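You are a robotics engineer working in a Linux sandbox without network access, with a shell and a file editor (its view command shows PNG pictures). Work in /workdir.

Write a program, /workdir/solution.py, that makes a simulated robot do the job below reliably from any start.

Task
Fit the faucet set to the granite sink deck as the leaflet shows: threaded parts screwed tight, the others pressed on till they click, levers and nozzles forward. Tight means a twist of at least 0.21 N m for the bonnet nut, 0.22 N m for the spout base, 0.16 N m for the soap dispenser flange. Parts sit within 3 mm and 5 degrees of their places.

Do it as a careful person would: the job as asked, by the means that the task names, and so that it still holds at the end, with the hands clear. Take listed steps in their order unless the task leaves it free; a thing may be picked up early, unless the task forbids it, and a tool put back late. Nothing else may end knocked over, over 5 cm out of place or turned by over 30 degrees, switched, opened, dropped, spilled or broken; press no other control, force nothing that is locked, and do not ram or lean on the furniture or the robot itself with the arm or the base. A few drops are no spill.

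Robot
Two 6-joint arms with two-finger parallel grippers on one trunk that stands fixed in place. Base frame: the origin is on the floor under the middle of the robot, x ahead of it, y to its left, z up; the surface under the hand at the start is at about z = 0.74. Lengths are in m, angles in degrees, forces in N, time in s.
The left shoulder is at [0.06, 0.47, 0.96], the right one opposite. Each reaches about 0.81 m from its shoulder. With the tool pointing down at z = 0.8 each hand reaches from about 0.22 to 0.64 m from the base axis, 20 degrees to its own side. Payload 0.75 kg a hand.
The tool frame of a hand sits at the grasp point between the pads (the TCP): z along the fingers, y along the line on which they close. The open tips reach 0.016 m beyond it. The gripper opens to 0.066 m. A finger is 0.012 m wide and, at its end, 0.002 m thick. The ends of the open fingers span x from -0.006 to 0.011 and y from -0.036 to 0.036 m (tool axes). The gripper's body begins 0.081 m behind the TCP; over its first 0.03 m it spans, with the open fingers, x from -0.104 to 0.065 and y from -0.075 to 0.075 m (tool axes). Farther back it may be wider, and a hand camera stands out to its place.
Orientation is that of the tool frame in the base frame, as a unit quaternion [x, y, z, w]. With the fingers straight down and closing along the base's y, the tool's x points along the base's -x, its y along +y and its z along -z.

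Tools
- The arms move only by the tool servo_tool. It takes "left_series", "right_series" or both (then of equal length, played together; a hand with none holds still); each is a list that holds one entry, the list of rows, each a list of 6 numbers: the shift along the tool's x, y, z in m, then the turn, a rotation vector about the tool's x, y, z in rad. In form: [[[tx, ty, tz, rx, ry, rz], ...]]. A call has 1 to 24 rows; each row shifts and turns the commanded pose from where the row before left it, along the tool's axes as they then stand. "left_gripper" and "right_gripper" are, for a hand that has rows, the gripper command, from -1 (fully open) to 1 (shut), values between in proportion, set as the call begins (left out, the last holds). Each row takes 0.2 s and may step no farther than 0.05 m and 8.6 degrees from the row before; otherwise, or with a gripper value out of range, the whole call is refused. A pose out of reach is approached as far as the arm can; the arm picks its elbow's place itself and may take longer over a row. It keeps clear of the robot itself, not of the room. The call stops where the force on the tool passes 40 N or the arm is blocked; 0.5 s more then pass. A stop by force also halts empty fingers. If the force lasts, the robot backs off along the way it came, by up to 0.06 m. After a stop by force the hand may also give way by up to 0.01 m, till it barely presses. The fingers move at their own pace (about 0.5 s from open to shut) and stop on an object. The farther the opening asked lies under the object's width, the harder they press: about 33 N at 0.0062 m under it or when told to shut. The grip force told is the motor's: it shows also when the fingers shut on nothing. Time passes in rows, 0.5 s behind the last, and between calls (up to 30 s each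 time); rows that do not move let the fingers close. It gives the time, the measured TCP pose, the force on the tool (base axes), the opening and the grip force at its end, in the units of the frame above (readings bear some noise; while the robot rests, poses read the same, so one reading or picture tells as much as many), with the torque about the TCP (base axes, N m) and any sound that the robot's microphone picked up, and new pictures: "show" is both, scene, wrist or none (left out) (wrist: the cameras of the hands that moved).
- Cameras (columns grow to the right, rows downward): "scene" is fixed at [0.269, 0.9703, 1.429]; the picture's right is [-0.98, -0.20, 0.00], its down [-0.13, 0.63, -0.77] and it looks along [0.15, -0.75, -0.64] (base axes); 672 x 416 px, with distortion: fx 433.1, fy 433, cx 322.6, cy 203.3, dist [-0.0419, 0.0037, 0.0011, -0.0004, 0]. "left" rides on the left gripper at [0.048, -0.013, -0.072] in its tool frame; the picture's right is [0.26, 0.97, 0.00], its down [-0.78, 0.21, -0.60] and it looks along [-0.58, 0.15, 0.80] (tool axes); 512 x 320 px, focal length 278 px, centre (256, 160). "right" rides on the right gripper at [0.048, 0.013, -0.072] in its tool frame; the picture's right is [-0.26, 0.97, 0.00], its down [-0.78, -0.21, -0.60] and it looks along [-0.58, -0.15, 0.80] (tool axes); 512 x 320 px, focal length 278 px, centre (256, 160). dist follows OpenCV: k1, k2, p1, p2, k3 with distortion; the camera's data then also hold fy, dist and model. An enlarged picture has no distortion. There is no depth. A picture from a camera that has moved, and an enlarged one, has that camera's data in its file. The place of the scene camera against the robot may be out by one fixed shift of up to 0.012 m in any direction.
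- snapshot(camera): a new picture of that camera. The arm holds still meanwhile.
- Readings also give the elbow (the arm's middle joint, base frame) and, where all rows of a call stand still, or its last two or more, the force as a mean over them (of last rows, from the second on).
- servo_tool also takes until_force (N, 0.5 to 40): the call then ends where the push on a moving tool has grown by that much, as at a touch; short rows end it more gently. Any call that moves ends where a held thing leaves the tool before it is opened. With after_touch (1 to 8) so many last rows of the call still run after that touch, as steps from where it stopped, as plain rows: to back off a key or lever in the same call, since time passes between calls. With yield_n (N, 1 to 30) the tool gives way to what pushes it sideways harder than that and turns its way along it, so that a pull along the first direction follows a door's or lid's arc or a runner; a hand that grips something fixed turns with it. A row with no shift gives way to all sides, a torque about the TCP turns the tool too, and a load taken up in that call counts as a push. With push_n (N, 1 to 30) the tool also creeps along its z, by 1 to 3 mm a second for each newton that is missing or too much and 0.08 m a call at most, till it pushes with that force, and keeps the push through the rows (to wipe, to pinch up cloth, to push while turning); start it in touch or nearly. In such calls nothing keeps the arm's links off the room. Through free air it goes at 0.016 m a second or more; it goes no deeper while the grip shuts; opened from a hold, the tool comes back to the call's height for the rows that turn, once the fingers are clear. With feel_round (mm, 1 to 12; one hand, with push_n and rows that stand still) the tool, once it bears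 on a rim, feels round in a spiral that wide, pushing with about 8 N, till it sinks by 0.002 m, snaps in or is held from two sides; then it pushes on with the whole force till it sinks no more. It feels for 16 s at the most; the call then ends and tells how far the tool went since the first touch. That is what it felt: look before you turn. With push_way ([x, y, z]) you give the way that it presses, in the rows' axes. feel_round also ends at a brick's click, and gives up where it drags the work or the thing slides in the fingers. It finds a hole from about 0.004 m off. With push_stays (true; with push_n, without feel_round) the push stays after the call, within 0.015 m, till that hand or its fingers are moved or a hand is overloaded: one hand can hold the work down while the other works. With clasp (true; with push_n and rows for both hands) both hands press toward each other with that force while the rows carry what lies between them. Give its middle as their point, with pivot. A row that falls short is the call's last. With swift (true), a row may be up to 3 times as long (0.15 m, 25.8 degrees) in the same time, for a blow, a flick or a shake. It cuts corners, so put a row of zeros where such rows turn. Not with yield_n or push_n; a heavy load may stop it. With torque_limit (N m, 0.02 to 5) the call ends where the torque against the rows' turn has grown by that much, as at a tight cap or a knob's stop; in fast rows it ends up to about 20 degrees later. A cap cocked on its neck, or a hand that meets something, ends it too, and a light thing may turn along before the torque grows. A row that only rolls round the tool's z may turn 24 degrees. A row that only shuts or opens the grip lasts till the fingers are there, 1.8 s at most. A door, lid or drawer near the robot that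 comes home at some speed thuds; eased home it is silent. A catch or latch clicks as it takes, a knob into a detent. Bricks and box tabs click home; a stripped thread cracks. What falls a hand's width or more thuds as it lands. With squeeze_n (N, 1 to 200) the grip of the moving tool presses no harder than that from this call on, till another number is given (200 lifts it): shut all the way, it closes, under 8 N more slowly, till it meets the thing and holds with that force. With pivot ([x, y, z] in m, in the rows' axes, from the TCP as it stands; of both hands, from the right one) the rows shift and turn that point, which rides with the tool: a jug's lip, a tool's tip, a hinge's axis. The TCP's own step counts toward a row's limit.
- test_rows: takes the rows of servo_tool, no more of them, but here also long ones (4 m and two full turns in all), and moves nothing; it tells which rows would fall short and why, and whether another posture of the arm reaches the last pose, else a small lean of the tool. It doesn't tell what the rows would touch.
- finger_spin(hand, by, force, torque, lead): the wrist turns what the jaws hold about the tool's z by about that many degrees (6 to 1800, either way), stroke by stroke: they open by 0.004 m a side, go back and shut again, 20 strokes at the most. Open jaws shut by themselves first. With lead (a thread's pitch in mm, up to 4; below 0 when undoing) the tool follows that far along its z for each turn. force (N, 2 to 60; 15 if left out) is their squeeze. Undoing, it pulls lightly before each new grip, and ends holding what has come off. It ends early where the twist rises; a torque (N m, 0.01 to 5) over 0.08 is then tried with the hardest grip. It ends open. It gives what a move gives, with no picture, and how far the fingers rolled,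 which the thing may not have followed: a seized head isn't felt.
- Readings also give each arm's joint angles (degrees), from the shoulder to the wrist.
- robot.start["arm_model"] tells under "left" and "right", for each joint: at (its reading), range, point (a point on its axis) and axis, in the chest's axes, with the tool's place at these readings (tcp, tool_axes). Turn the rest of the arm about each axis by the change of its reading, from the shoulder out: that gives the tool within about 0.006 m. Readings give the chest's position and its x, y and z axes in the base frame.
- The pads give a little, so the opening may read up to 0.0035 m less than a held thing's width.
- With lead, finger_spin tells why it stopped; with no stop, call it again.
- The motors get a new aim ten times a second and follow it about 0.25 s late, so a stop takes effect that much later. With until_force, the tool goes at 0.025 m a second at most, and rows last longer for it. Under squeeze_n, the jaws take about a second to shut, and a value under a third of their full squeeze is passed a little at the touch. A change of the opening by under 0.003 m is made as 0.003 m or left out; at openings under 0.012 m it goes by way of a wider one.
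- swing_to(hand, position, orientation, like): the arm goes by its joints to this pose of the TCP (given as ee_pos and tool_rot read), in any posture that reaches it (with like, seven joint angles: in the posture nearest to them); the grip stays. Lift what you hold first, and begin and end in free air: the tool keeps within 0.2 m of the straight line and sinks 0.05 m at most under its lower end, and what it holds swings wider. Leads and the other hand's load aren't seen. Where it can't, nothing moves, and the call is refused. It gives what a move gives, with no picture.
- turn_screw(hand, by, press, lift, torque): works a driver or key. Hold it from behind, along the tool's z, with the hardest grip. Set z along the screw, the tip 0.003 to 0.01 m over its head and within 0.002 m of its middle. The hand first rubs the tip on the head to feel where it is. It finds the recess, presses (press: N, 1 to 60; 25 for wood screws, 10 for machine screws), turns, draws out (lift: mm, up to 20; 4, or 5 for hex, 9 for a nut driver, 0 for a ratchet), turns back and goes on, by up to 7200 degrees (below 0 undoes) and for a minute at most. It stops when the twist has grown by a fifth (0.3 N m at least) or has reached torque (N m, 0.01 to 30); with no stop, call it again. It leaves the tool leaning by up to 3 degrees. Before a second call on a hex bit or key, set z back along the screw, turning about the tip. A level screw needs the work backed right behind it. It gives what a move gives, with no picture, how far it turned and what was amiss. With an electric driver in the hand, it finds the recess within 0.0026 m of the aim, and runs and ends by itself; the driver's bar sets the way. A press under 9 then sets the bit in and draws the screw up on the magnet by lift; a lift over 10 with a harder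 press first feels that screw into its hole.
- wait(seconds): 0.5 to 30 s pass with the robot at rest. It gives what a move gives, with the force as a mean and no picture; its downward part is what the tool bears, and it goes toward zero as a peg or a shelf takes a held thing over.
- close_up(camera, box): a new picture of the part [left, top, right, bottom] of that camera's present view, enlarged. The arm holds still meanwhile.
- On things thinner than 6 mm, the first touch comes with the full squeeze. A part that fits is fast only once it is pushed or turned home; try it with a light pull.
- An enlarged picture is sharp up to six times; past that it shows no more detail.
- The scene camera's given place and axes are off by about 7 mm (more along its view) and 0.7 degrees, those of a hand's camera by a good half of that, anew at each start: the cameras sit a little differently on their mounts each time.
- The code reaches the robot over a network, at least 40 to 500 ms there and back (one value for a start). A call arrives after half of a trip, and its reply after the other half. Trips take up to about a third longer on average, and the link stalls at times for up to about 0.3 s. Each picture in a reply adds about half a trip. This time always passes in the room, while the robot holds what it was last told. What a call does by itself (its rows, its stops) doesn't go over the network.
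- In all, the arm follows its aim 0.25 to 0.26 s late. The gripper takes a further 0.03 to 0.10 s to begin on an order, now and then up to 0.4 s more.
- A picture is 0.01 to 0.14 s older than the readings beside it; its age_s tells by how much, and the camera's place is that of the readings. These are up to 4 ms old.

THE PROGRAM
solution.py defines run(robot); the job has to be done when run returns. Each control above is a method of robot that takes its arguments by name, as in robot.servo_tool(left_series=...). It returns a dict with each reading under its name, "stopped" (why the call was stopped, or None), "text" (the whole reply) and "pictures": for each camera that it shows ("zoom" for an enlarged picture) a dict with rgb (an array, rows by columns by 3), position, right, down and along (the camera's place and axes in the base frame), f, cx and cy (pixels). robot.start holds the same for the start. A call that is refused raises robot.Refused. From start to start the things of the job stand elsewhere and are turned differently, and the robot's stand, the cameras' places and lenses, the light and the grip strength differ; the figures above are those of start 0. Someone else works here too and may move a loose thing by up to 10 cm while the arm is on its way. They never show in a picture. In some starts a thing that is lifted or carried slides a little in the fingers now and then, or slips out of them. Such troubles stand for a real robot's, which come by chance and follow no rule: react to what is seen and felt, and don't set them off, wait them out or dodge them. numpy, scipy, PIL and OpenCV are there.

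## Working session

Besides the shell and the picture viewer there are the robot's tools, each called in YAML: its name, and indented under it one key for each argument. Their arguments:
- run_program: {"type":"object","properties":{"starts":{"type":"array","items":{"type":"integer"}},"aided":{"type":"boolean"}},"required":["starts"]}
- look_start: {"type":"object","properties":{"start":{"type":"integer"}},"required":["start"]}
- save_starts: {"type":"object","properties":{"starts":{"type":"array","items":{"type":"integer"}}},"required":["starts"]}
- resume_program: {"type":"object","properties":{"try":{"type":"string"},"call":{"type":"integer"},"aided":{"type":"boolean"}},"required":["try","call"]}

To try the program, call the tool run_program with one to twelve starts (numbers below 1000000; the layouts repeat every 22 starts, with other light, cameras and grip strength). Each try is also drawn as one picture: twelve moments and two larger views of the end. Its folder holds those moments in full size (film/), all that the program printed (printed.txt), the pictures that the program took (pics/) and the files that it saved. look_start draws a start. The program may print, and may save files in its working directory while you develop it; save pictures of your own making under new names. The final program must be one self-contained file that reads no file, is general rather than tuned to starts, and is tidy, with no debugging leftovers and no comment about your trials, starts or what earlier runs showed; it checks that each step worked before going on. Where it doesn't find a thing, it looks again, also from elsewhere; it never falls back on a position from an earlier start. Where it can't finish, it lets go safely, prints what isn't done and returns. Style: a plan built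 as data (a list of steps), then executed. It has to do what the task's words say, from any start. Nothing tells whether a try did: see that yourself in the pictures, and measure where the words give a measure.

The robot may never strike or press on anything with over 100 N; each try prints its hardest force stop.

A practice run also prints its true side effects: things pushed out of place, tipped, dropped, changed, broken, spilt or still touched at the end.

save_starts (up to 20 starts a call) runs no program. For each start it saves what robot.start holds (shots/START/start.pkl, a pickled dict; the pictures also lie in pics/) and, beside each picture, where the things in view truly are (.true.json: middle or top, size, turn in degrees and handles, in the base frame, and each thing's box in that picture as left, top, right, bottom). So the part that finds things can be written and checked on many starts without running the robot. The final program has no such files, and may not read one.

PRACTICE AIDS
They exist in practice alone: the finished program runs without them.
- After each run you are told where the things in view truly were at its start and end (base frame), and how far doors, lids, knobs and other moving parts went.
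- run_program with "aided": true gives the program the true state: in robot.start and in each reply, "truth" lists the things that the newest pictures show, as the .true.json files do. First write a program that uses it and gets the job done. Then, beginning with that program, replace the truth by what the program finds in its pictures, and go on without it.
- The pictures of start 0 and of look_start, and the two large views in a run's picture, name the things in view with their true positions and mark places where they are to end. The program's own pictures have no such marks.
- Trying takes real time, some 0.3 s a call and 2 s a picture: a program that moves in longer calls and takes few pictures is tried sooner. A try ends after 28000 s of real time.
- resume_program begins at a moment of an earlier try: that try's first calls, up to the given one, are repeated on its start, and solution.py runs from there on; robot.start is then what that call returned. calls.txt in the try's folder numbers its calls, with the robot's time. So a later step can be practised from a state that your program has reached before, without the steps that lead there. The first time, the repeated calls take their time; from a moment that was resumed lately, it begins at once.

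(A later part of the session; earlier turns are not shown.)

```bash
cd /workdir; cat src/00_head.py src/10_arm.py src/15_shapes.py
```

```text
"""Fits the faucet set to the granite sink deck.

The robot first calibrates both arms and hand cameras from overlapping pictures of the table, and finds
the deck and the parts by matching shape models to those pictures. It then works through PLAN. Each part
is looked at again, grasped with a tool tilt that can reach its station, measured in the fingers, pressed
or screwed home, and checked. Lengths are in m and angles in rad, unless a name says otherwise.
"""
import copy
import itertools
import math
import operator
from dataclasses import dataclass, field

import cv2
import numpy as np
from scipy import ndimage
from scipy.spatial import ConvexHull, cKDTree
from scipy.spatial.transform import Rotation

MM = 0.001
DEG = math.pi / 180
UP = np.array([0.0, 0.0, 1.0])
TABLE = 0.74


class Failed(Exception):
    """A step did not work."""


class Lost(Failed):
    """A thing is not where it was last seen."""


# ---------------------------------------------------------------- poses (4 x 4 matrices)

def turn(axis, angle):
    """Pose that turns about x (0), y (1) or z (2); the angle may be an array."""
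    angle = np.asarray(angle, float)
    pose = np.broadcast_to(np.eye(4), angle.shape + (4, 4)).copy()
    i, j = (axis + 1) % 3, (axis + 2) % 3
    pose[..., i, i] = pose[..., j, j] = np.cos(angle)
    pose[..., j, i] = np.sin(angle)
    pose[..., i, j] = -np.sin(angle)
    return pose


def shift(x=0.0, y=0.0, z=0.0):
    offset = np.stack(np.broadcast_arrays(x, y, z), -1)
    pose = np.broadcast_to(np.eye(4), offset.shape[:-1] + (4, 4)).copy()
    pose[..., :3, 3] = offset
    return pose


def from_step(step):
    """Pose from six numbers: a shift and a rotation vector."""
    step = np.asarray(step)
    pose = shift(step[..., 0], step[..., 1], step[..., 2])
    pose[..., :3, :3] = Rotation.from_rotvec(step[..., 3:]).as_matrix()
    return pose


def to_step(pose):
    return np.r_[pose[:3, 3], Rotation.from_matrix(pose[:3, :3]).as_rotvec()]


def inverse(pose):
    return np.linalg.inv(pose)


def apply(pose, points):
    return points @ np.swapaxes(pose[..., :3, :3], -1, -2) + pose[..., None, :3, 3]


def unit(vectors):
    return vectors / np.maximum(np.linalg.norm(vectors, axis=-1, keepdims=True), 1e-12)


def thinned(points, spacing):
    return points[np.unique(np.floor(points / spacing), axis=0, return_index=True)[1]]


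def wrap(angle, period=2 * math.pi):
    return (angle + period / 2) % period - period / 2


def heading(pose):
    return math.atan2(pose[1, 0], pose[0, 0])


def angle_between(a, b):
    return math.acos(np.clip(unit(a) @ unit(b), -1, 1))


def hand_down(yaw, tilt):
    """Tool orientation: fingers down, then leaning by tilt so that they point along the bearing yaw."""
    return turn(2, yaw) @ turn(1, math.pi - np.asarray(tilt))
# ---------------------------------------------------------------- arms

GRIP_OPEN = 0.066
STILL = [0.0] * 6
# How far a joint stays behind its command: by friction, by friction for each N m of load, and by sagging under it.
FRICTION = np.array([0.13, 0.43, 0.33, 0.1, 0.17, 0.17]) * DEG
FRICTION_BY_LOAD = np.array([0, 0.085, 0, 0, 0, 0]) * DEG
SAG = np.array([0, 0.18, 0.09, 0.5, 0.5, 0]) * DEG
REVERSAL = np.array([0.3, 0.08, 0.3, 0.3, 0.3, 0.3]) * DEG
STIFFNESS = np.array([155, 250, 330, 50, 100, 20])


class Arm:
    """One arm. Joint vectors are true angles: the readings plus the calibrated offsets and sag."""

    def __init__(self, robot, name):
        self.robot, self.name = robot, name
        self.side = 1 if name == "left" else -1
        model = robot.start["arm_model"][name]
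        self.used = [i for i, (low, high) in enumerate(model["range"]) if high > low]
        self.signs = np.array([-self.side, 1, 1, -self.side, 1, -self.side])
        self.limits = np.radians(model["range"])[self.used] + np.array([5, -5]) * DEG
        shoulder, elbow, wrist = np.array(model["point"])[self.used][[1, 2, 4]]
        self.shoulder = shoulder + robot.start["chest position"]
        self.upper = np.linalg.norm(elbow - shoulder)
        self.fore = np.linalg.norm(wrist - elbow)
        self.hand = np.linalg.norm(model["tcp"] - wrist)
        self.crank = angle_between(elbow - shoulder, UP) - model["at"][self.used[1]] * DEG
        self.errors, self.clicks = np.zeros(len(ERROR_SPREAD)), 0
        self.note(robot.start)
        self.goal, self.way, self.trim, self.push = self.q, np.zeros(6), np.zeros(3), 0.0
        self.aim, self.aim_known, self.cut_short = self.aim_for(self.goal), False, False
        self.grip = -1.0
        self.sample = View(self, robot.start["pictures"][name])

    # -- kinematics

    def chain(self, q):
        """Frames of the six joints and of the tool; q may be an array of joint vectors."""
        q = np.moveaxis(np.asarray(q), -1, 0)
        base = shift(*self.shoulder) @ turn(2, q[0])
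        upper = base @ turn(1, q[1])
        elbow = upper @ shift(self.upper * math.sin(self.crank), 0, self.upper * math.cos(self.crank)) @ turn(1, q[2])
        fore = elbow @ shift(z=self.fore) @ turn(2, q[3])
        wrist = fore @ turn(1, q[4])
        roll = wrist @ turn(2, q[5])
        return base, upper, elbow, fore, wrist, roll, roll @ shift(z=self.hand)

    def solve(self, tool, near=None):
        """Joint angles for tool poses (NaN where out of reach), with the wrist posture closest to near."""
        wrist = tool[..., :3, 3] - self.hand * tool[..., :3, 2] - self.shoulder
        cosine = ((wrist ** 2).sum(-1) - self.upper ** 2 - self.fore ** 2) / (2 * self.upper * self.fore)
        bend = np.arccos(np.where(np.abs(cosine) <= 1, cosine, np.nan))
        bearing = np.arctan2(wrist[..., 1], wrist[..., 0])
        lean = (np.arctan2(np.hypot(wrist[..., 0], wrist[..., 1]), wrist[..., 2])
                - np.arctan2(self.fore * np.sin(bend), self.upper + self.fore * np.cos(bend)))
        rest = turn(1, -lean - bend) @ turn(2, -bearing) @ tool
        q = np.stack([bearing, lean - self.crank, bend + self.crank, np.arctan2(rest[..., 1, 2], rest[..., 0, 2]),
                      np.arccos(np.clip(rest[..., 2, 2], -1, 1)), np.arctan2(rest[..., 2, 1], -rest[..., 2, 0])], -1)
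        flipped = wrap(q * [1, 1, 1, 1, -1, 1] + [0, 0, 0, math.pi, 0, math.pi])
        if near is None:
            flip = np.abs(q[..., 3]) > 115 * DEG
        else:
            flip = np.abs(wrap(flipped - near)[..., 3]) < np.abs(wrap(q - near)[..., 3])
        return np.where(flip[..., None], flipped, q)

    def reaches(self, q):
        """Within the joint limits, and with the elbow neither stretched nor folded."""
        inside = ((q > self.limits[:, 0]) & (q < self.limits[:, 1])).all(-1)
        return inside & (q[..., 2] > self.crank + 16 * DEG) & (q[..., 2] < 155 * DEG)

    def comfortable(self, q):
        """Within reach, and away from the straight wrist."""
        return self.reaches(q) & (np.abs(q[..., 4]) > 14 * DEG)

    def axes(self, q):
        frames = self.chain(q)
        return (np.array([frame[:3, 3] for frame in frames[:6]]),
                np.array([frame[:3, k] for frame, k in zip(frames, (2, 1, 1, 2, 1, 2))]), frames[-1])

    def levers(self, q):
        """How far the tool sinks for a unit turn of each joint."""
        pivots, axes, tool = self.axes(q)
        return -np.cross(axes, tool[:3, 3] - pivots)[:, 2]

    def loads(self, q):
        """Rough torque of the arm's own weight on each joint (N m)."""
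        pivots, axes, tool = self.axes(q)
        weights = [(1, (pivots[1] + pivots[2]) / 2, 8.0), (2, (pivots[2] + pivots[4]) / 2, 8.0),
                   (5, pivots[4] + 0.09 * tool[:3, 2] - 0.01 * tool[:3, 0], 9.0)]
        return np.array([sum(axes[j] @ np.cross(middle - pivots[j], -weight * UP)
                             for link, middle, weight in weights if link >= j) for j in range(6)])

    def reading_error(self, read):
        loads = self.loads(read)
        return self.errors[:6] + self.errors[6:12] * loads + self.errors[12:18] * np.tanh(loads / 0.05)

    @property
    def q(self):
        return self.read + self.reading_error(self.read)

    @property
    def pose(self):
        return self.chain(self.q)[-1]

    @property
    def target(self):
        """The pose at which the tool is meant to be."""
        return self.chain(self.goal)[-1]

    @property
    def give(self):
        """How far the tool yields upward for each newton."""
        return (self.levers(self.goal) ** 2 / STIFFNESS).sum()

    # -- motion

    def note(self, reply):
        """Takes over the readings of a reply."""
        self.reply = reply
        tool = shift(*reply[self.name + "_ee_pos"])
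        tool[:3, :3] = Rotation.from_quat(reply[self.name + "_tool_rot"]).as_matrix()
        coarse = np.radians(reply[self.name + "_joint angles"])[self.used] * self.signs
        pivots, axes, rough = self.axes(coarse)
        moves = np.cross(axes, rough[:3, 3] - pivots).T
        self.read = coarse + moves.T @ np.linalg.solve(moves @ moves.T + 0.01 * np.eye(3), tool[:3, 3] - rough[:3, 3])
        self.force = np.array(reply.get(self.name + "_mean force", reply[self.name + "_wrist_force"]))
        self.torque = np.array(reply[self.name + "_torque"])
        self.gap = reply[self.name + "_finger_gap"]
        sounds = reply.get("heard") or ""
        self.clicks += sounds.count("snap") + sounds.count("click") - sounds.count("pop")
        return reply

    def aim_for(self, q):
        """The pose to command so that the soft joints, moving their present way, get to q."""
        loads = self.loads(q)
        lead = (FRICTION + FRICTION_BY_LOAD * np.abs(loads)) * self.way - SAG * loads
        lead += self.levers(q) * self.push / STIFFNESS
        return shift(*self.trim) @ self.chain(q - self.reading_error(q - self.errors[:6]) + lead)[-1]

    def call(self, rows, **options):
        """One servo call. If it is cut short, the robot's command goes on from the measured pose."""
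        reply = self.note(self.robot.servo_tool(**{self.name + "_series": [rows], self.name + "_gripper": self.grip}, **options))
        self.cut_short = bool(reply["stopped"]) or "out of reach" in reply["text"]
        if self.cut_short:
            self.goal, self.aim, self.aim_known, self.push = self.q, self.chain(self.read)[-1], False, 0.0
        return reply

    def play(self, path, rest=2, show="none", **options):
        """Moves through joint vectors that lie close together, one row for each."""
        rows = []
        for q in path:
            self.way = np.clip(self.way + (q - self.goal) / REVERSAL, -1, 1)
            if self.push:
                self.way[1:3] = 1
            self.goal, aim = q, self.aim_for(q)
            step = to_step(inverse(self.aim) @ aim)
            count = int(max(np.linalg.norm(step[:3]) / 0.048, np.linalg.norm(step[3:]) / (8.4 * DEG))) + 1
            poses = [from_step(step * k / count) for k in range(count + 1)]
            rows += [to_step(inverse(a) @ b).tolist() for a, b in zip(poses, poses[1:])]
            self.aim = aim
        rows += [STILL] * rest
        for first in range(-(-len(rows) % 24), len(rows), 24):
            self.call(rows[max(first, 0):first + 24], show=show if first + 24 == len(rows) else "none", **options)
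            if self.cut_short:
                break
        return self.reply

    def legs(self, vias, pace=1.0):
        """Joint vectors from the present goal through the vias, about a row apart."""
        path = [self.goal]
        for q in vias:
            tools = self.chain(np.linspace(path[-1], q, 9))[-1]
            steps = np.array([to_step(step) for step in inverse(tools[:-1]) @ tools[1:]])
            rows = max(np.linalg.norm(steps[:, :3], axis=1).max() / 0.04, np.linalg.norm(steps[:, 3:], axis=1).max() / (7.5 * DEG))
            path += list(np.linspace(path[-1], q, int(8 * rows / pace) + 2)[1:])
        return path[1:]

    def through(self, tools):
        """Joint vectors for a series of tool poses."""
        path = [self.goal]
        for tool in tools:
            path.append(self.solve(tool, path[-1]))
        if np.isnan(path).any():
            raise Failed("out of reach")
        return path[1:]

    def glide(self, tool, step=0.012, **options):
        """Moves the tool in a straight line."""
        start = self.target
        change = to_step(inverse(start) @ tool)
        count = int(max(np.linalg.norm(change[:3]), np.linalg.norm(change[3:]) * 0.15) / step) + 1
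        return self.play(self.through([start @ from_step(change * (k + 1) / count) for k in range(count)]), **options)

    def learn_trim(self, gain=(0.7, 0.7, 0.7)):
        """Corrects the following commands by what the arm now falls short of its goal."""
        self.trim = self.trim + np.multiply(gain, (self.target - self.pose)[:3, 3])

    def approach(self, tool, way, **options):
        """Comes up to a pose along a way, with stops at which the aim is corrected."""
        for distance in (0.016, 0.006):
            self.glide(shift(*-distance * way) @ tool, step=0.008)
            self.learn_trim()
        return self.glide(tool, step=0.004, **options)

    def swing(self, q):
        """Goes to q by the joints, which also makes the commanded pose known again."""
        self.trim, self.push = np.zeros(3), 0.0
        aim = self.aim_for(q)
        like = np.zeros(7)
        like[self.used] = np.degrees(q * self.signs)
        self.note(self.robot.swing_to(hand=self.name, position=aim[:3, 3].tolist(), like=like.tolist(),
                                      orientation=Rotation.from_matrix(aim[:3, :3]).as_quat().tolist()))
        self.goal, self.aim, self.aim_known = q, aim, True

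    def set_gap(self, gap):
        self.grip = float(np.clip(1 - 2 * gap / GRIP_OPEN, -1, 1))

    def fingers(self, gap, **options):
        self.set_gap(gap)
        return self.call([STILL] * 2, **options)

    def view(self):
        """The picture that came with the last move, or a new one."""
        if self.name not in self.reply["pictures"]:
            self.call([STILL], show="wrist")
        return View(self, self.reply["pictures"][self.name])
# ---------------------------------------------------------------- shape models

def lathe(*profile, sides=48, pose=np.eye(4)):
    """Rings of a body of revolution (a prism, with few sides) and the finish between each two of them.

    The profile lists (radius, height) in mm, outward from the bottom and then up. A word among
    them names the finish from there on.
    """
    corners, finishes, finish = [], [], None
    for item in profile:
        if isinstance(item, str):
            finish = item
        else:
            corners.append(item)
            finishes.append(finish)
    radius, height = np.array(corners, float).T[..., None] * MM
    angles = (np.arange(sides) + 0.5) * 2 * math.pi / sides
    radius = radius / (math.cos(math.pi / sides) if sides < 8 else 1)
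    return apply(pose, np.stack([radius * np.cos(angles), radius * np.sin(angles), height + 0 * angles], -1)), finishes[1:]


def block(finish, x, y, z):
    """A box between the given limits (mm)."""
    stretch = np.diag([(x[1] - x[0]) / 2, (y[1] - y[0]) / 2, 1, 1])
    return lathe(finish, (0, z[0]), (1, z[0]), (1, z[1]), (0, z[1]), sides=4,
                 pose=shift(np.mean(x) * MM, np.mean(y) * MM) @ stretch)


def tube(finish, radius, path):
    """A round tube along a path of (x, z) in mm."""
    path = np.array(path, float)
    along = np.gradient(path, axis=0)
    frames = shift(path[:, 0] * MM, 0, path[:, 1] * MM) @ turn(1, np.arctan2(along[:, 0], along[:, 1]))
    rings = apply(frames, lathe(finish, (radius, 0))[0][0])
    ends = np.broadcast_to(frames[[0, -1], None, :3, 3], rings[:2].shape)
    return np.concatenate([ends[:1], rings, ends[1:]]), [finish] * (len(path) + 1)


def sideways(height, rise=0.0):
    """Pose for a branch that leaves the axis forward at a height (mm), rising by so many degrees."""
    return shift(z=height * MM) @ turn(1, (90 - rise) * DEG)


class Shape:
    """Edges, surface and volume of a thing made of several solids."""

    def __init__(self, *solids):
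        corners = np.vstack([rings.reshape(-1, 3) for rings, _ in solids])
        self.low, self.high = corners.min(0), corners.max(0)
        self.middle, self.radius = (self.low + self.high) / 2, np.linalg.norm(self.high - self.low) / 2
        self.cell = max(0.8 * MM, self.radius / 110)
        self.spacing = 1.6 * self.cell
        edges, faces = [], []
        for rings, finishes in solids:
            after, finishes = np.roll(rings, -1, 1), np.array(finishes)
            normals = unit(np.cross(after[1:] - rings[:-1], rings[1:] - after[:-1]))
            painted = finishes[1:] != finishes[:-1]
            for k in range(len(finishes)):
                edges.append(self.sample_edges(rings[k], rings[k + 1], normals[k], np.roll(normals[k], 1, 0), False))
                faces.append(self.sample_faces(rings[k:k + 2], after[k:k + 2], normals[k], finishes[k]))
                if k:
                    edges.append(self.sample_edges(rings[k], after[k], normals[k - 1], normals[k], painted[k - 1]))
        self.points, self.tangents, self.sides, self.sharp = map(np.concatenate, zip(*edges))
        surface, normals, finishes = map(np.concatenate, zip(*faces))
        cells = self.cells(surface)
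        self.solid = np.zeros(cells.max(0) + 2, bool)
        self.solid[tuple(cells.T)] = True
        self.solid = ndimage.binary_fill_holes(self.solid)
        kept = np.unique(cells // 2, axis=0, return_index=True)[1]
        self.surface, self.normals, self.finishes = surface[kept], normals[kept], finishes[kept]
        self.sparse = thinned(self.surface, 6 * MM)

    def sample_edges(self, starts, ends, one_side, other_side, painted):
        """Points along mesh edges, their directions, the normals on both sides, and which are always drawn."""
        steps = np.linalg.norm(ends - starts, axis=1) / self.spacing
        joined = np.allclose(starts[1:], ends[:-1])
        counts = np.diff(np.rint(np.cumsum(steps)), prepend=0) if joined else np.ceil(steps - 0.3)
        edge = np.repeat(np.arange(len(starts)), counts.astype(int))
        share = (np.arange(len(edge)) - np.searchsorted(edge, edge) + 0.5) / counts[edge]
        sharp = painted | ((one_side * other_side).sum(1) < math.cos(22 * DEG))
        return (starts[edge] + share[:, None] * (ends - starts)[edge], unit(ends - starts)[edge],
                np.stack([one_side, other_side], 1)[edge], sharp[edge])

    def sample_faces(self, firsts, seconds, normals, finish):
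        def shares(lengths):
            return np.linspace(0, 1, int(np.linalg.norm(lengths, axis=-1).max() / self.cell * 1.2) + 2)[:, None, None, None]

        rims = firsts + shares(seconds - firsts) * (seconds - firsts)
        points = rims[:, 0] + shares(rims[:, 1] - rims[:, 0]) * (rims[:, 1] - rims[:, 0])
        return points.reshape(-1, 3), np.broadcast_to(normals, points.shape).reshape(-1, 3), np.full(points.size // 3, finish)

    def cells(self, points):
        return np.floor((points - self.low) / self.cell + 1.5).astype(int)

    def hides(self, points, eye):
        """Which of the points lie behind or in this shape, as seen from the eye (all in its own frame)."""
        ways = eye - points + 1e-9
        limits = np.sort((np.array([self.low, self.high])[:, None] - points) / ways, 0)
        enter, leave = np.maximum(limits[0].max(1), 0), np.minimum(limits[1].min(1), 1)
        hidden = enter < leave
        shares = np.linspace(enter[hidden], leave[hidden], 40)[..., None]
        cells = self.cells(points[hidden] + shares * ways[hidden])
        hidden[hidden] = self.solid[cells[..., 0], cells[..., 1], cells[..., 2]].any(0)
        return hidden

    def outline(self, eye):
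        """Indices of the edge points that are seen as edges from the eye."""
        facing = (self.sides @ unit(eye - self.points)[..., None])[..., 0] > 0
        drawn = np.flatnonzero(np.where(self.sharp, facing.any(1), facing[:, 0] != facing[:, 1]))
        return drawn[~self.hides(self.points[drawn] + 1.6 * self.cell * unit(self.sides[drawn].sum(1)), eye)]


class Group:
    """Several (shape, pose) that are matched to pictures as one."""

    def __init__(self, members):
        self.members = members
        self.points = np.vstack([apply(pose, shape.points) for shape, pose in members])
        self.tangents = np.vstack([shape.tangents @ pose[:3, :3].T for shape, pose in members])
        self.firsts = np.cumsum([0] + [len(shape.points) for shape, _ in members])
        self.middle = (self.points.min(0) + self.points.max(0)) / 2

    def outline(self, eye):
        eyes = [apply(inverse(pose), eye[None])[0] for _, pose in self.members]
        drawn = np.concatenate([first + shape.outline(local) for first, (shape, _), local in zip(self.firsts, self.members, eyes)])
        for first, last, (shape, pose), local in zip(self.firsts, self.firsts[1:], self.members, eyes):
            points = self.points[drawn] + 3 * shape.cell * unit(eye - self.points[drawn])
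            drawn = drawn[((drawn >= first) & (drawn < last)) | ~shape.hides(apply(inverse(pose), points), local)]
        return drawn


DECK_HEIGHT = 68 * MM
# Where the fittings stand along the deck, and where the tray and the stand hold their parts (mm).
STATIONS = {"air gap body": -200, "hot valve": -120, "spout stud": -40, "cold valve": 40, "sprayer hole": 120, "soap stud": 200}
SLOTS = {"gasket": ("tray", 84.5, 0, 45), "button": ("tray", 23.5, 28, 29.5), "cartridge": ("tray", 32.5, 28, 28.3), "spout": ("stand", 85, 0, 7)}


def cartridge(colour):
    return Shape(lathe(colour, (0, 0), (6.8, 0), (8, 2), (8, 21), "brass", (11.5, 21), (11.5, 24), (6.3, 24), colour,
                       (6.3, 34.3), (5.2, 36), (4, 36), "brass", (4, 54.6), (2.9, 56), (0, 56)))


def lever(colour):
    return Shape(lathe("chrome", (0, 18), (4.5, 18), (4.5, 0), (15, 0), (15, 4.6), (14, 7.9), colour, (13.9, 12.3), "chrome",
                       (13.5, 30.2), (12, 32), (4.5, 32), (4.5, 23), (0, 23)),
                 lathe("chrome", (0, 10), (6, 10), (6, 16), (4.6, 22), "white", (6.4, 58), (2.2, 65), (0, 65), pose=sideways(21)))


def button(colour):
    return Shape(lathe(colour, (0, 0), (3, 0), (4, 1.5), (4, 8), (11, 8), (11, 16.2), (9.8, 17.6), (0, 19)))


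def stud(radius, height, ring=None):
    foot = [ring, (0, 0), (15.8, 0), (15.8, 1), (radius, 1), "brass"] if ring else ["brass", (0, 0), (radius, 0)]
    return Shape(lathe(*foot, (radius, height - 1.6), (radius - 0.9, height), (radius - 3, height), (radius - 3, 2), (0, 2)))


def build_shapes():
    """All shapes stand on z = 0 with levers and nozzles along +x; the deck has its top at z = 0."""
    bend = [(55 - 55 * math.cos(angle), 136 + 55 * math.sin(angle)) for angle in np.linspace(0, math.pi, 19)]
    grooves = [item for z in (13, 18, 23) for item in ((20.5, z), "groove", (20.5, z + 2), "chrome")]
    return {
        "deck": Shape(block("stone", (-45, 45), (-240, 240), (-30, 0)), block("stone", (-55, 55), (-178, -142), (-68, -30)),
                      block("stone", (-55, 55), (142, 178), (-68, -30))),
        "air gap body": Shape(lathe("white", (0, 0), (15, 0), (15, 32), (13.8, 34), (11.8, 34), (11.8, 20), (5.1, 20),
                                    (5.1, 32), (3.4, 32), (3.4, 20), (0, 20))),
        "hot valve": stud(12, 22, "red"), "cold valve": stud(12, 22, "blue"), "spout stud": stud(13, 25), "soap stud": stud(10, 15),
        "sprayer hole": Shape(lathe("stone", (17, 0), (15, 0), (15, -30), (17, -30))),
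        "tray": Shape(block("wood", (-124, 124), (-48, 48), (0, 38))),
        "stand": Shape(block("wood", (-124, 124), (-43.5, 43.5), (0, 38))),
        "leaflet": Shape(block("white", (0, 300), (-225, 225), (-6, 0))),
        "gasket": Shape(lathe("black", (20, 0), (26, 0), (26, 3), (14, 3), (14, 0), (20, 0))),
        "red cartridge": cartridge("red"), "blue cartridge": cartridge("blue"),
        "hot lever": lever("red"), "cold lever": lever("blue"), "red button": button("red"), "blue button": button("blue"),
        "spout base": Shape(lathe("chrome", (13.5, 12), (13.5, 0), (26, 0), (26, 3.6), (20, 9), (18, 11.5), (18, 33.7), (15.1, 40),
                                  (11.6, 40), (10, 37.5), (10, 26), (13.5, 26), (13.5, 12))),
        "nut": Shape(lathe("brass", (12, 0), (16, 0), (16, 14.5), (14.5, 16), (9, 16), sides=6),
                     lathe("brass", (12, 16), (7, 16), (7, 12), (13, 12), (13, 0), (14, 0))),
        "escutcheon": Shape(lathe("chrome", (20, 15), (20, 0), (25.8, 0), (25.8, 2.6), (23.1, 6), (22.5, 29), (18, 35.8), (7, 36),
                                  (7, 32.4), (20, 28), (20, 15))),
        "cap": Shape(lathe("white", (0, 12), (15.7, 12), (15.7, 0), (17.7, 0), (17.7, 14.8), (16.7, 16), (0, 16))),
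        "cover": Shape(lathe("chrome", (0, 50), (18.5, 50), (18.5, 0), (20.5, 0), *grooves, (20.5, 51), (19.8, 53.4), (18.2, 55.2),
                             (16, 56.4), (9, 57.7), (0, 58))),
        "flange": Shape(lathe("chrome", (10.5, 8), (10.5, 0), (21, 0), (21, 2.8), (16.3, 7.4), (15, 21.8), (12.9, 24), (7.7, 24),
                              (6.7, 22), (6.7, 16), (10.5, 16), (10.5, 8))),
        "holder": Shape(lathe("black", (10.5, 20), (10.5, 0), (12, 0), (14, 2.5), (14, 14), (21.7, 14), (21.7, 17), (17, 21), (15.4, 40),
                              (11.7, 40), (10.7, 38), (10.5, 20))),
        "pump": Shape(lathe("white", (0, 0), (2.6, 0), (2.6, 16), (6, 22), (6, 52), (11, 52), (11, 61), (3.5, 61), (3.5, 77),
                            (2.6, 78), (0, 78))),
        "pump head": Shape(lathe("chrome", (0, 12), (4, 12), (4, 0), (11.5, 0), (11.5, 20), (9.8, 21.7), (0, 22.5)),
                           tube("chrome", 3.4, [(9, 17), (40, 18.6), (43.5, 18.8), (46, 17.8), (53.5, 13.5)])),
        "sprayer": Shape(lathe("black", (0, 0), (8, 0), (10, 3), (10, 30), "chrome", (13, 30), (12.2, 50), (13.3, 76), (13.4, 109),
                               (11, 110), (0, 111)),
                         lathe("chrome", (0, 0), (9, 0), (15.1, 29.5), (13.2, 29.5), "black", (13.2, 30.5), (0, 30.5),
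                               pose=sideways(97, -7)),
                         block("black", (-18, -10), (-5.5, 5.5), (61, 106))),
        "spout": Shape(lathe("brass", (0, 0), (7.5, 0), (9, 2.5), (9, 30.5), "chrome", (13.4, 30.5), (13.4, 39.5), (10, 44.5), (0, 44.5)),
                       tube("chrome", 10, [(0, 42), (0, 127), *bend, (110, 127), (110, 123)]),
                       lathe("chrome", (0, 108.2), (11.4, 108.2), (11.4, 125.5), (0, 125.5), pose=shift(x=110 * MM))),
    }
```

```bash
cd /workdir; cat src/20_view.py src/30_fit.py src/40_scene.py
```

```text
# ---------------------------------------------------------------- pictures and self-calibration

# Unknown errors of one arm and their likely size: joint offsets, sag under load, play, camera shift and turn.
ERROR_SPREAD = np.r_[np.array([3, 3, 3, 4, 4, 4]) * DEG, np.array([1e-3, 0.1, 0.1, 0.2, 0.2, 1e-3]) * DEG,
                     np.array([1e-3, 0.1, 1e-3, 0.1, 0.1, 0.1]) * DEG, [3 * MM] * 3, [0.5 * DEG] * 3]

# One finger as convex pieces in the tool frame, from levels of (z, least x, greatest x, thickness) in mm.
FINGER_LEVELS = [(16.5, -2, 8, 2), (0, -9, 12, 8), (-35, -23, 20, 19), (-47, -28, 27, 24), (-58, -27, 21, 26)]
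FINGER = [np.array([(x, y, z) for z, low, high, thickness in pair for x in (low, high) for y in (0, thickness)]) * MM
          for pair in zip(FINGER_LEVELS, FINGER_LEVELS[1:])]


class View:
    """A picture from a hand camera, with the camera's true place."""

    def __init__(self, arm, picture):
        self.arm, self.read, self.gap = arm, arm.read.copy(), arm.gap
        self.rgb = np.ascontiguousarray(picture["rgb"])
        self.focal = picture["f"]
        self.centre = np.array([picture["cx"], picture["cy"]]) - 0.5
        self.size = np.array(self.rgb.shape[1::-1])
        given = shift(*picture["position"])
        given[:3, :3] = Rotation.from_matrix(np.array([picture[k] for k in ("right", "down", "along")]).T).as_matrix()
        self.mount = inverse(arm.chain(self.read)[-1]) @ given
        self.locate()
        self.clear = self.free_of_fingers()

    def locate(self):
        """Places the camera by the arm's present calibration."""
        self.q = self.read + self.arm.reading_error(self.read)
        self.tool = self.arm.chain(self.q)[-1]
        self.pose = self.tool @ self.mount @ from_step(self.arm.errors[18:])
        self.eye = self.pose[:3, 3]

    def project(self, points):
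        """Pixels and depths of points."""
        local = (points - self.eye) @ self.pose[:3, :3]
        depth = np.maximum(local[..., 2], 1e-3)
        return local[..., :2] / depth[..., None] * self.focal + self.centre, depth

    def rays(self, pixels):
        flat = (pixels - self.centre) / self.focal
        return np.concatenate([flat, np.ones_like(flat[..., :1])], -1) @ self.pose[:3, :3].T

    def within(self, frame):
        """This view with its camera placed in another frame."""
        moved = copy.copy(self)
        moved.pose = inverse(frame) @ self.pose
        moved.eye = moved.pose[:3, 3]
        return moved

    def with_gap(self, gap):
        """This view with the fingers at another opening."""
        changed = copy.copy(self)
        changed.gap = gap
        changed.locate()
        changed.clear = changed.free_of_fingers()
        return changed

    def enlarged(self, points):
        """A close-up of the points, taken from the same place."""
        pixels = np.clip(self.project(points)[0], 0, self.size)
        half = np.maximum(np.ptp(pixels, axis=0) / self.size * 0.55 + 0.03, 1 / 12).max() * self.size
        if half[0] > 0.36 * self.size[0]:
            return self
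        middle = np.clip((pixels.min(0) + pixels.max(0)) / 2, half, self.size - half)
        box = np.rint(np.r_[middle - half, middle + half]).astype(int).tolist()
        return View(self.arm, self.arm.robot.close_up(camera=self.arm.name, box=box)["pictures"]["zoom"])

    def free_of_fingers(self):
        mask = np.ones(self.rgb.shape[:2], np.uint8)
        for side, piece in itertools.product((1, -1), FINGER):
            corners = (piece + [0, self.gap / 2, 0]) * [1, side, 1]
            pixels = np.clip(self.project(apply(self.tool, corners))[0], -2e4, 2e4)
            cv2.fillConvexPoly(mask, cv2.convexHull(pixels.astype(np.int32)), 0)
        return cv2.erode(mask, np.ones((1, int(self.focal / 25)), np.uint8), borderValue=1) & cv2.erode(
            mask, np.ones((int(self.focal / 25), 1), np.uint8), borderValue=1)

    def shows(self, points, others=()):
        """Which points are in the picture, with no finger and none of the other (shape, pose) in front."""
        pixels = np.rint(self.project(points)[0])
        seen = ((pixels >= 3) & (pixels < self.size - 3)).all(-1)
        seen[seen] = self.clear[tuple(pixels[seen].astype(int).T[::-1])]
        for shape, pose in others:
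            if seen.any():
                local = inverse(pose)
                seen[seen] = ~shape.hides(apply(local, points[seen] + 2.5 * MM * unit(self.eye - points[seen])),
                                          apply(local, self.eye[None])[0])
        return seen

    def sensitivity(self):
        """Shift and turn of the camera for a unit of each error of its arm (6 x errors)."""
        pivots, axes, _ = self.arm.axes(self.q)
        joints = np.vstack([np.cross(axes, self.eye - pivots).T, axes.T])
        loads = self.arm.loads(self.read)
        return np.hstack([joints, joints * loads, joints * np.tanh(loads / 0.05), np.kron(np.eye(2), self.pose[:3, :3])])


class Calibration:
    """Finds the errors of both arms by bundle adjustment of the features that their pictures share."""

    def __init__(self, arms):
        self.arms, self.views, self.features, self.links = arms, [], [], []
        self.sift = cv2.SIFT_create(900, contrastThreshold=0.02, enable_precise_upscale=True)
        self.points = np.zeros((0, 3))

    def add(self, view):
        spots, marks = self.sift.detectAndCompute(cv2.cvtColor(view.rgb, cv2.COLOR_RGB2GRAY), view.clear)
        flat = (np.reshape([spot.pt for spot in spots], (-1, 2)) - view.centre) / view.focal
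        marks = np.sqrt(marks / marks.sum(1, keepdims=True)) if spots else None
        for index, (other, (other_flat, other_marks)) in enumerate(zip(self.views, self.features)):
            if min(len(flat), len(other_flat)) < 20 or view.pose[:3, 2] @ other.pose[:3, 2] < 0.6 or np.linalg.norm(view.eye - other.eye) > 0.4:
                continue
            likeness = marks @ other_marks.T
            best = likeness.argmax(1)
            first, second = np.sqrt(np.maximum(2 + 2 * np.partition(-likeness, 1, axis=1)[:, :2], 0)).T
            mine = np.flatnonzero((first < 0.78 * second) & (likeness.argmax(0)[best] == np.arange(len(best))))
            if len(mine) < 14:
                continue
            _, agree = cv2.findEssentialMat(flat[mine], other_flat[best[mine]], np.eye(3), cv2.RANSAC, 0.999, 0.8 / view.focal)
            if agree is not None and agree.sum() >= 12:
                self.links += [((len(self.views), a), (index, best[a])) for a in mine[agree[:, 0] > 0]]
        self.views.append(view)
        self.features.append((flat, marks))

    def tracks(self):
        """Lists of (view, feature) that show one point."""
        groups = {}
        for a, b in self.links:
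            first, second = groups.setdefault(a, [a]), groups.setdefault(b, [b])
            if first is not second:
                first += second
                groups.update((member, first) for member in second)
        return [group for member, group in groups.items()
                if member == group[0] and len({view for view, _ in group}) == len(group) >= 3]

    def adjust(self, rounds=40):
        """Returns whether the errors are known well enough now."""
        tracks = self.tracks()
        if not tracks:
            return False
        seen_in = np.array([view for track in tracks for view, _ in track])
        point_of = np.repeat(np.arange(len(tracks)), [len(track) for track in tracks])
        flat = np.array([self.features[view][0][feature] for track in tracks for view, feature in track])
        focal, count, points = self.views[0].focal, len(ERROR_SPREAD), None
        stiffness = np.tile(ERROR_SPREAD, 2) ** -2.0

        def per_point(values):
            return np.add.reduceat(values, np.flatnonzero(np.diff(point_of, prepend=-1)))

        for step in range(rounds):
            poses = np.array([view.pose for view in self.views])[seen_in]
            eyes, axes = poses[:, :3, 3], poses[:, :3, :3]
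            if points is None:
                rays = (axes @ np.c_[flat, np.ones(len(flat))][..., None])[..., 0]
                reach = np.clip((TABLE + 0.04 - eyes[:, 2]) / np.minimum(rays[:, 2], -0.2), 0.1, 0.6)
                points = per_point(eyes + rays * reach[:, None]) / np.bincount(point_of)[:, None]
            offsets = points[point_of] - eyes
            local = (offsets[:, None] @ axes)[:, 0]
            depth = np.maximum(local[:, 2:], 0.03)
            miss = (local[:, :2] / depth - flat) * focal
            distance = np.linalg.norm(miss, axis=1)
            weight = 1 / np.hypot(1, distance / max(0.6, 30 * 0.8 ** step))
            by_point = (np.swapaxes(axes[:, :, :2], 1, 2) - (local[:, :2] / depth)[..., None] * axes[:, None, :, 2])
            by_point *= (focal * weight / depth[:, 0])[:, None, None]
            by_camera = np.concatenate([-by_point, np.cross(by_point, offsets[:, None])], 2)
            effects = np.zeros((len(self.views), 6, 2 * count))
            for effect, view in zip(effects, self.views):
                first = self.arms.index(view.arm) * count
                effect[:, first:first + count] = view.sensitivity()
            by_error = by_camera @ effects[seen_in]
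            miss *= weight[:, None]
            across = np.swapaxes(by_point, 1, 2)
            softness = np.linalg.inv(per_point(across @ by_point) + np.eye(3) * (1 + 1e3 * 0.7 ** step))
            coupling, pull = per_point(across @ by_error), per_point(across @ miss[..., None])
            rows, carried = by_error.reshape(-1, 2 * count), (softness @ coupling).reshape(-1, 2 * count)
            errors = np.concatenate([arm.errors for arm in self.arms])
            information = rows.T @ rows - coupling.reshape(-1, 2 * count).T @ carried + np.diag(stiffness)
            change = -np.linalg.solve(information, rows.T @ miss.ravel() - carried.T @ pull.ravel() + stiffness * errors)
            points = points - (softness @ (pull + coupling @ change[:, None]))[..., 0]
            for arm, values in zip(self.arms, (errors + change).reshape(2, count)):
                arm.errors = values
            for view in self.views:
                view.locate()
        self.points = points[per_point(1 * (distance < 1)) >= 3]
        doubt = np.sqrt(np.diag(np.linalg.inv(information))).reshape(2, count)
        return np.median(distance) < 0.6 and doubt[:, 18:21].max() < 0.75 * MM
# ---------------------------------------------------------------- fitting shapes to pictures

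PRIOR = 0.004


def gradients(rgb):
    """Colour gradients along the columns and rows, and the strength at which an edge stands out of the grain."""
    smooth = np.sqrt(cv2.GaussianBlur(rgb.astype(np.float32), (0, 0), 0.7) + 6)
    along_x, along_y = cv2.Sobel(smooth, cv2.CV_32F, 1, 0, scale=1 / 8), cv2.Sobel(smooth, cv2.CV_32F, 0, 1, scale=1 / 8)
    return along_x, along_y, 0.08 + 2 * float(np.percentile(np.sqrt((along_x ** 2 + along_y ** 2).sum(2)), 25))


def edge_field(along_x, along_y, floor):
    """Edge strength from 0 to 1 as complex numbers that point at twice the angle of the edge's normal."""
    xx, yy, xy = (along_x ** 2).sum(2), (along_y ** 2).sum(2), (along_x * along_y).sum(2)
    return np.dstack([xx - yy, 2 * xy]) / (xx + yy + floor ** 2)[..., None]


def look_up(image, pixels):
    """Interpolates an image at an array of pixels (rows x columns x 2)."""
    return cv2.remap(image, pixels.astype(np.float32), None, cv2.INTER_LINEAR)


class Sighting:
    """The edges of a shape that a view shows, and the picture around them at about grain metres a pixel."""

    def __init__(self, shape, pose, view, grain, others, margin, most):
        self.view = view
        index = shape.outline(apply(inverse(pose), view.eye[None])[0])
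        seen = index[view.shows(apply(pose, shape.points[index]), others)]
        self.share = len(seen) / len(index) if len(seen) >= 12 else 0
        if not self.share:
            return
        seen = seen[::len(seen) // most + 1]
        self.local, self.tangents = shape.points[seen], shape.tangents[seen]
        pixels, depth = view.project(apply(pose, self.local))
        self.scale = min(1, np.median(depth) / view.focal / grain)
        self.grain = np.median(depth) / view.focal / self.scale
        self.corner = np.maximum(pixels.min(0) - margin / self.scale, 0).astype(int)
        right, bottom = (pixels.max(0) + margin / self.scale).astype(int)
        crop = view.rgb[self.corner[1]:bottom, self.corner[0]:right]
        self.gradients = gradients(cv2.resize(crop, None, fx=self.scale, fy=self.scale, interpolation=cv2.INTER_AREA))

    def pixels(self, points):
        return (self.view.project(points)[0] - self.corner + 0.5) * self.scale - 0.5

    def place(self, poses):
        """Points, pixels and image normals of the edges."""
        points = apply(poses, self.local)
        pixels = self.pixels(points)
        along = unit(self.pixels(apply(poses, self.local + 0.1 * MM * self.tangents)) - pixels)
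        return points, pixels, along[..., ::-1] * [1, -1]

    def rate(self, poses):
        """How well the edges match at each of many poses."""
        _, pixels, normals = self.place(poses)
        found = look_up(cv2.GaussianBlur(edge_field(*self.gradients), (0, 0), 0.7), pixels)
        return (found[..., 0] * (normals[..., 0] ** 2 - normals[..., 1] ** 2) + found[..., 1] * 2 * normals.prod(-1)).mean(-1)

    def search(self, pose, frame):
        """Edges of the picture within 5 pixels across each edge point (offsets and strengths), and how a
        step of the pose in the frame moves the points that way."""
        points, pixels, normals = self.place(pose)
        offsets = np.arange(-5, 5.1, 0.5)
        spots = pixels[:, None] + offsets[:, None] * normals[:, None]
        along_x, along_y = (look_up(image, spots) for image in self.gradients[:2])
        nx, ny = normals.T[..., None, None]
        across = np.linalg.norm(along_x * nx + along_y * ny, axis=2)
        before, here, after = across[:, :-2], across[:, 1:-1], across[:, 2:]
        peak = (here > before) & (here >= after)
        offsets = offsets[1:-1] + peak * 0.25 * (before - after) / np.minimum(before - 2 * here + after, -1e-9)
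        strength = peak * np.maximum(here - 2 * np.linalg.norm(along_y * nx - along_x * ny, axis=2)[:, 1:-1], 0) ** 2
        moves = np.concatenate([np.broadcast_to(frame[:3, None, :3].transpose(2, 1, 0), (3,) + points.shape),
                                np.cross(frame[:3, :3].T[:, None], points - frame[:3, 3])])
        effect = ((self.pixels(points + 1e-5 * moves) - pixels) * normals).sum(-1).T / 1e-5
        return offsets, strength / (strength + self.gradients[2] ** 2), effect


def sightings(shape, pose, views, grain, others=(), margin=8, most=500):
    found = [Sighting(shape, pose, view, grain, others, margin, most) for view in views]
    return [sighting for sighting in found if sighting.share]


def refine(shape, pose, views, spread, frame=None, others=(), grains=(0.7, 0.35), expected=None):
    """Fits a pose to the views and returns it with the share of its edges that were found.

    The spread gives the likely shift (mm) and turn (degrees) from the expected pose, along the frame's axes.
    """
    frame = shift(*apply(pose, shape.middle[None])[0]) if frame is None else frame
    stiffness = (np.array(spread) * np.repeat([MM, DEG], 3)) ** -2.0
    start = inverse(frame) @ (pose if expected is None else expected)
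    step, score = to_step(inverse(frame) @ pose @ inverse(start)), 0.0
    for grain in grains:
        seen = sightings(shape, pose, views, grain * MM, others)
        if not seen:
            return pose, 0.0
        trust = np.concatenate([np.full(len(s.local), 25 * math.sqrt(s.share) / len(s.local) / (0.25 + (0.15 * MM / s.grain) ** 2))
                                for s in seen])
        for widths in ((1.8, 1.3, 1.0), (1.0, 0.8, 0.7)):
            offsets, strength, effect = map(np.concatenate, zip(*[sighting.search(pose, frame) for sighting in seen]))
            change = np.zeros(6)
            for width in widths:
                match = strength * np.exp(-0.5 * ((offsets - (effect @ change)[:, None]) / width) ** 2)
                weights = match * (trust / (match.sum(1) + 0.15))[:, None]
                change = np.linalg.solve(effect.T * weights.sum(1) @ effect + np.diag(stiffness),
                                         effect.T @ (weights * offsets).sum(1) - stiffness * step)
            step += change
            pose = frame @ from_step(step) @ start
        score = score or np.average(match.max(1), weights=trust)
    return pose, score


def locate(shape, pose, views, spread, frame=None, others=(), tries=3, grain=0.9):
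    """Like refine, but first searches all the poses within three times the spread."""
    frame = shift(*apply(pose, shape.middle[None])[0]) if frame is None else frame
    sizes = np.array(spread) * np.repeat([MM, DEG], 3)
    seen = sightings(shape, pose, views, grain * MM, others, 8 + 4 * max(spread[:3]) / grain, 160)
    if not seen:
        return pose, 0.0
    points = apply(inverse(frame) @ pose, seen[0].local)
    moves = sizes * np.r_[1, 1, 1, [np.sqrt((np.cross(axis, points) ** 2).sum(1).mean()) for axis in np.eye(3)]]
    pitch = seen[0].grain * 1.3
    while np.prod(2 * np.floor(3 * moves / pitch) + 1) > 9000:
        pitch *= 1.1
    grid = np.stack(np.meshgrid(*[np.arange(-(3 * move // pitch), 3 * move // pitch + 1) * pitch / max(move, 1e-9)
                                  for move in moves]), -1).reshape(-1, 6)
    grid = grid[(grid ** 2).sum(1) < 11]
    poses = frame @ from_step(grid * sizes) @ inverse(frame) @ pose
    merit = np.average([s.rate(poses) for s in seen], 0, [s.share for s in seen]) - PRIOR * (grid ** 2).sum(1)
    fits = []
    for _ in range(tries):
        best = merit.argmax()
        fits.append(refine(shape, poses[best], views, spread, frame, others, expected=pose))
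        merit[np.linalg.norm((grid - grid[best]) * moves, axis=1) < 2.5 * pitch] = -1
    return max(fits, key=lambda fit: fit[1] - PRIOR * ((to_step(inverse(frame) @ fit[0] @ inverse(pose) @ frame) / sizes) ** 2).sum())
# ---------------------------------------------------------------- what is where

@dataclass(eq=False)
class Thing:
    kind: str
    shape: Shape
    pose: np.ndarray
    loose: bool = False

    @property
    def middle(self):
        return apply(self.pose, self.shape.middle[None])[0]

    def overlaps(self, other):
        """Whether much of one of the two lies in the same space as the other."""
        mine, theirs = (apply(thing.pose, thing.shape.sparse) for thing in (self, other))
        reach, share = (20 * MM, 0.1) if other.kind == "leaflet" else (6 * MM, 0.3)
        return (cKDTree(theirs).query(mine)[0] < reach).sum() > share * min(len(mine), len(theirs))


def box_points(*limits):
    """A coarse grid over the faces of a box."""
    grid = np.array(list(itertools.product(*[np.linspace(low, high, (high - low) // 17 + 2) for low, high in limits])))
    return grid[np.isclose(grid[..., None], limits).any((1, 2))]


class Hand:
    """Points on the gripper, each with the index of the margin that it has to keep from things."""

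    def __init__(self):
        grid = np.stack(np.meshgrid(*[np.linspace(0, 1, 24)] * 3), -1).reshape(-1, 3)
        u, v, w = grid[((grid == 0) | (grid == 1)).any(1)].T[..., None]
        finger = np.vstack([sum(share * ((1 - u) * ((1 - v) * level[0] + v * level[1]) + u * ((1 - v) * level[2] + v * level[3]))
                                for share, level in ((1 - w, piece[:4]), (w, piece[4:]))) for piece in FINGER])
        tip = np.vstack([FINGER[0][:4], thinned(finger[finger[:, 2] > -8 * MM], 3.5 * MM)])
        root = thinned(finger[finger[:, 2] <= -8 * MM], 8 * MM)
        boxes = [((-22, 22), (-76, 76), (-103, -71)), ((22, 44), (-16, 16), (-92, -78)), ((-118, -68), (-24, 24), (-142, -97)),
                 ((-68, -22), (-20, 20), (-135, -108)), ((-42, 22), (-34, 34), (-230, -103))]
        cube = np.array(list(itertools.product((-8, 0, 8), repeat=3))) @ [[0.26, 0.97, 0], [-0.78, 0.21, -0.6], [-0.58, 0.15, 0.8]]
        self.finger = np.vstack([tip, root])
        self.body = np.vstack([box_points(*box) for box in boxes] + [(cube + [53.5, -14.5, -80]) * [1, side, 1] for side in (1, -1)]) * MM
        self.margins = np.r_[np.tile(np.repeat([0, 1], [len(tip), len(root)]), 2), np.full(len(self.body), 2)]

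    def points(self, gap):
        finger = self.finger + [0, gap / 2, 0]
        return np.vstack([finger, finger * [1, -1, 1], self.body])


class Relief:
    """Height maps of the things on the table, grown by several margins."""

    CELL, CORNER, SIZE = 1.5 * MM, np.array([0.1, -0.85]), (620, 1160)

    def __init__(self, table, things, caution):
        self.table, self.margins = table, np.maximum(np.array([1.5, 4.5, 9, 18]) * caution, 1.5 * (caution > 0)) * MM
        heights = np.zeros(self.SIZE, np.float32)
        for thing in things:
            points = apply(thing.pose, thing.shape.surface)
            np.maximum.at(heights, self.cells(points), points[:, 2] - 3 * MM * (thing.kind in ("tray", "stand")))
        heights = cv2.morphologyEx(heights, cv2.MORPH_CLOSE, np.ones((5, 5)))
        self.maps = np.array([margin + cv2.dilate(heights, cv2.getStructuringElement(
            cv2.MORPH_ELLIPSE, (2 * round(margin / self.CELL) + 1,) * 2)) for margin in self.margins])

    def cells(self, points):
        cells = np.clip(((points[..., :2] - self.CORNER) / self.CELL).astype(int), 0, np.array(self.SIZE) - 1)
        return cells[..., 0], cells[..., 1]

    def touches(self, points, margins):
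        """Which points come closer to a thing than their margins."""
        return points[..., 2] < self.maps[(margins, *self.cells(points))]

    def crowding(self, points, margins, dip=0.5 * MM):
        """For each set of points: infinite if it hits something, else growing as it comes near things.

        The fingertips may be aimed into the table by the dip, since the arm gives way.
        """
        lowest = (points[..., 2] - self.margins[margins] - dip * (margins > 0)).min(-1) + self.margins[0] - self.table
        cost = 0.1 * np.sqrt(self.touches(points, margins + 1).sum(-1)) + np.maximum(1 - lowest / (2 * MM), 0)
        return np.where(self.touches(points, margins).any(-1) | (lowest < -dip), np.inf, cost)


class Scene:
    """The things on the table, its height, and points that span an area that is sure to be table."""

    def __init__(self):
        self.shapes, self.hand = build_shapes(), Hand()
        self.things, self.table, self.area = [], TABLE, None

    def add(self, kind, pose, loose=False):
        self.things.append(Thing(kind, self.shapes[kind], pose, loose))
        return self.things[-1]

    def first(self, kind):
        return next(thing for thing in self.things if thing.kind == kind)

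    def on_deck(self):
        return [thing for thing in self.things if not thing.loose]

    def assembly(self):
        return Group([(thing.shape, thing.pose) for thing in self.on_deck()])

    def relief(self, without=None, caution=1.0):
        bottom = apply(without.pose, without.shape.surface)[:, 2].min() if without else self.table
        return Relief(np.clip(bottom, self.table - 1.5 * MM, self.table), [thing for thing in self.things if thing is not without], caution)

    def around(self, point, *without):
        """(shape, pose) of the things that may hide a point."""
        return [(thing.shape, thing.pose) for thing in self.things
                if thing not in without and np.linalg.norm(thing.middle - point) < thing.shape.radius + 0.12]
```

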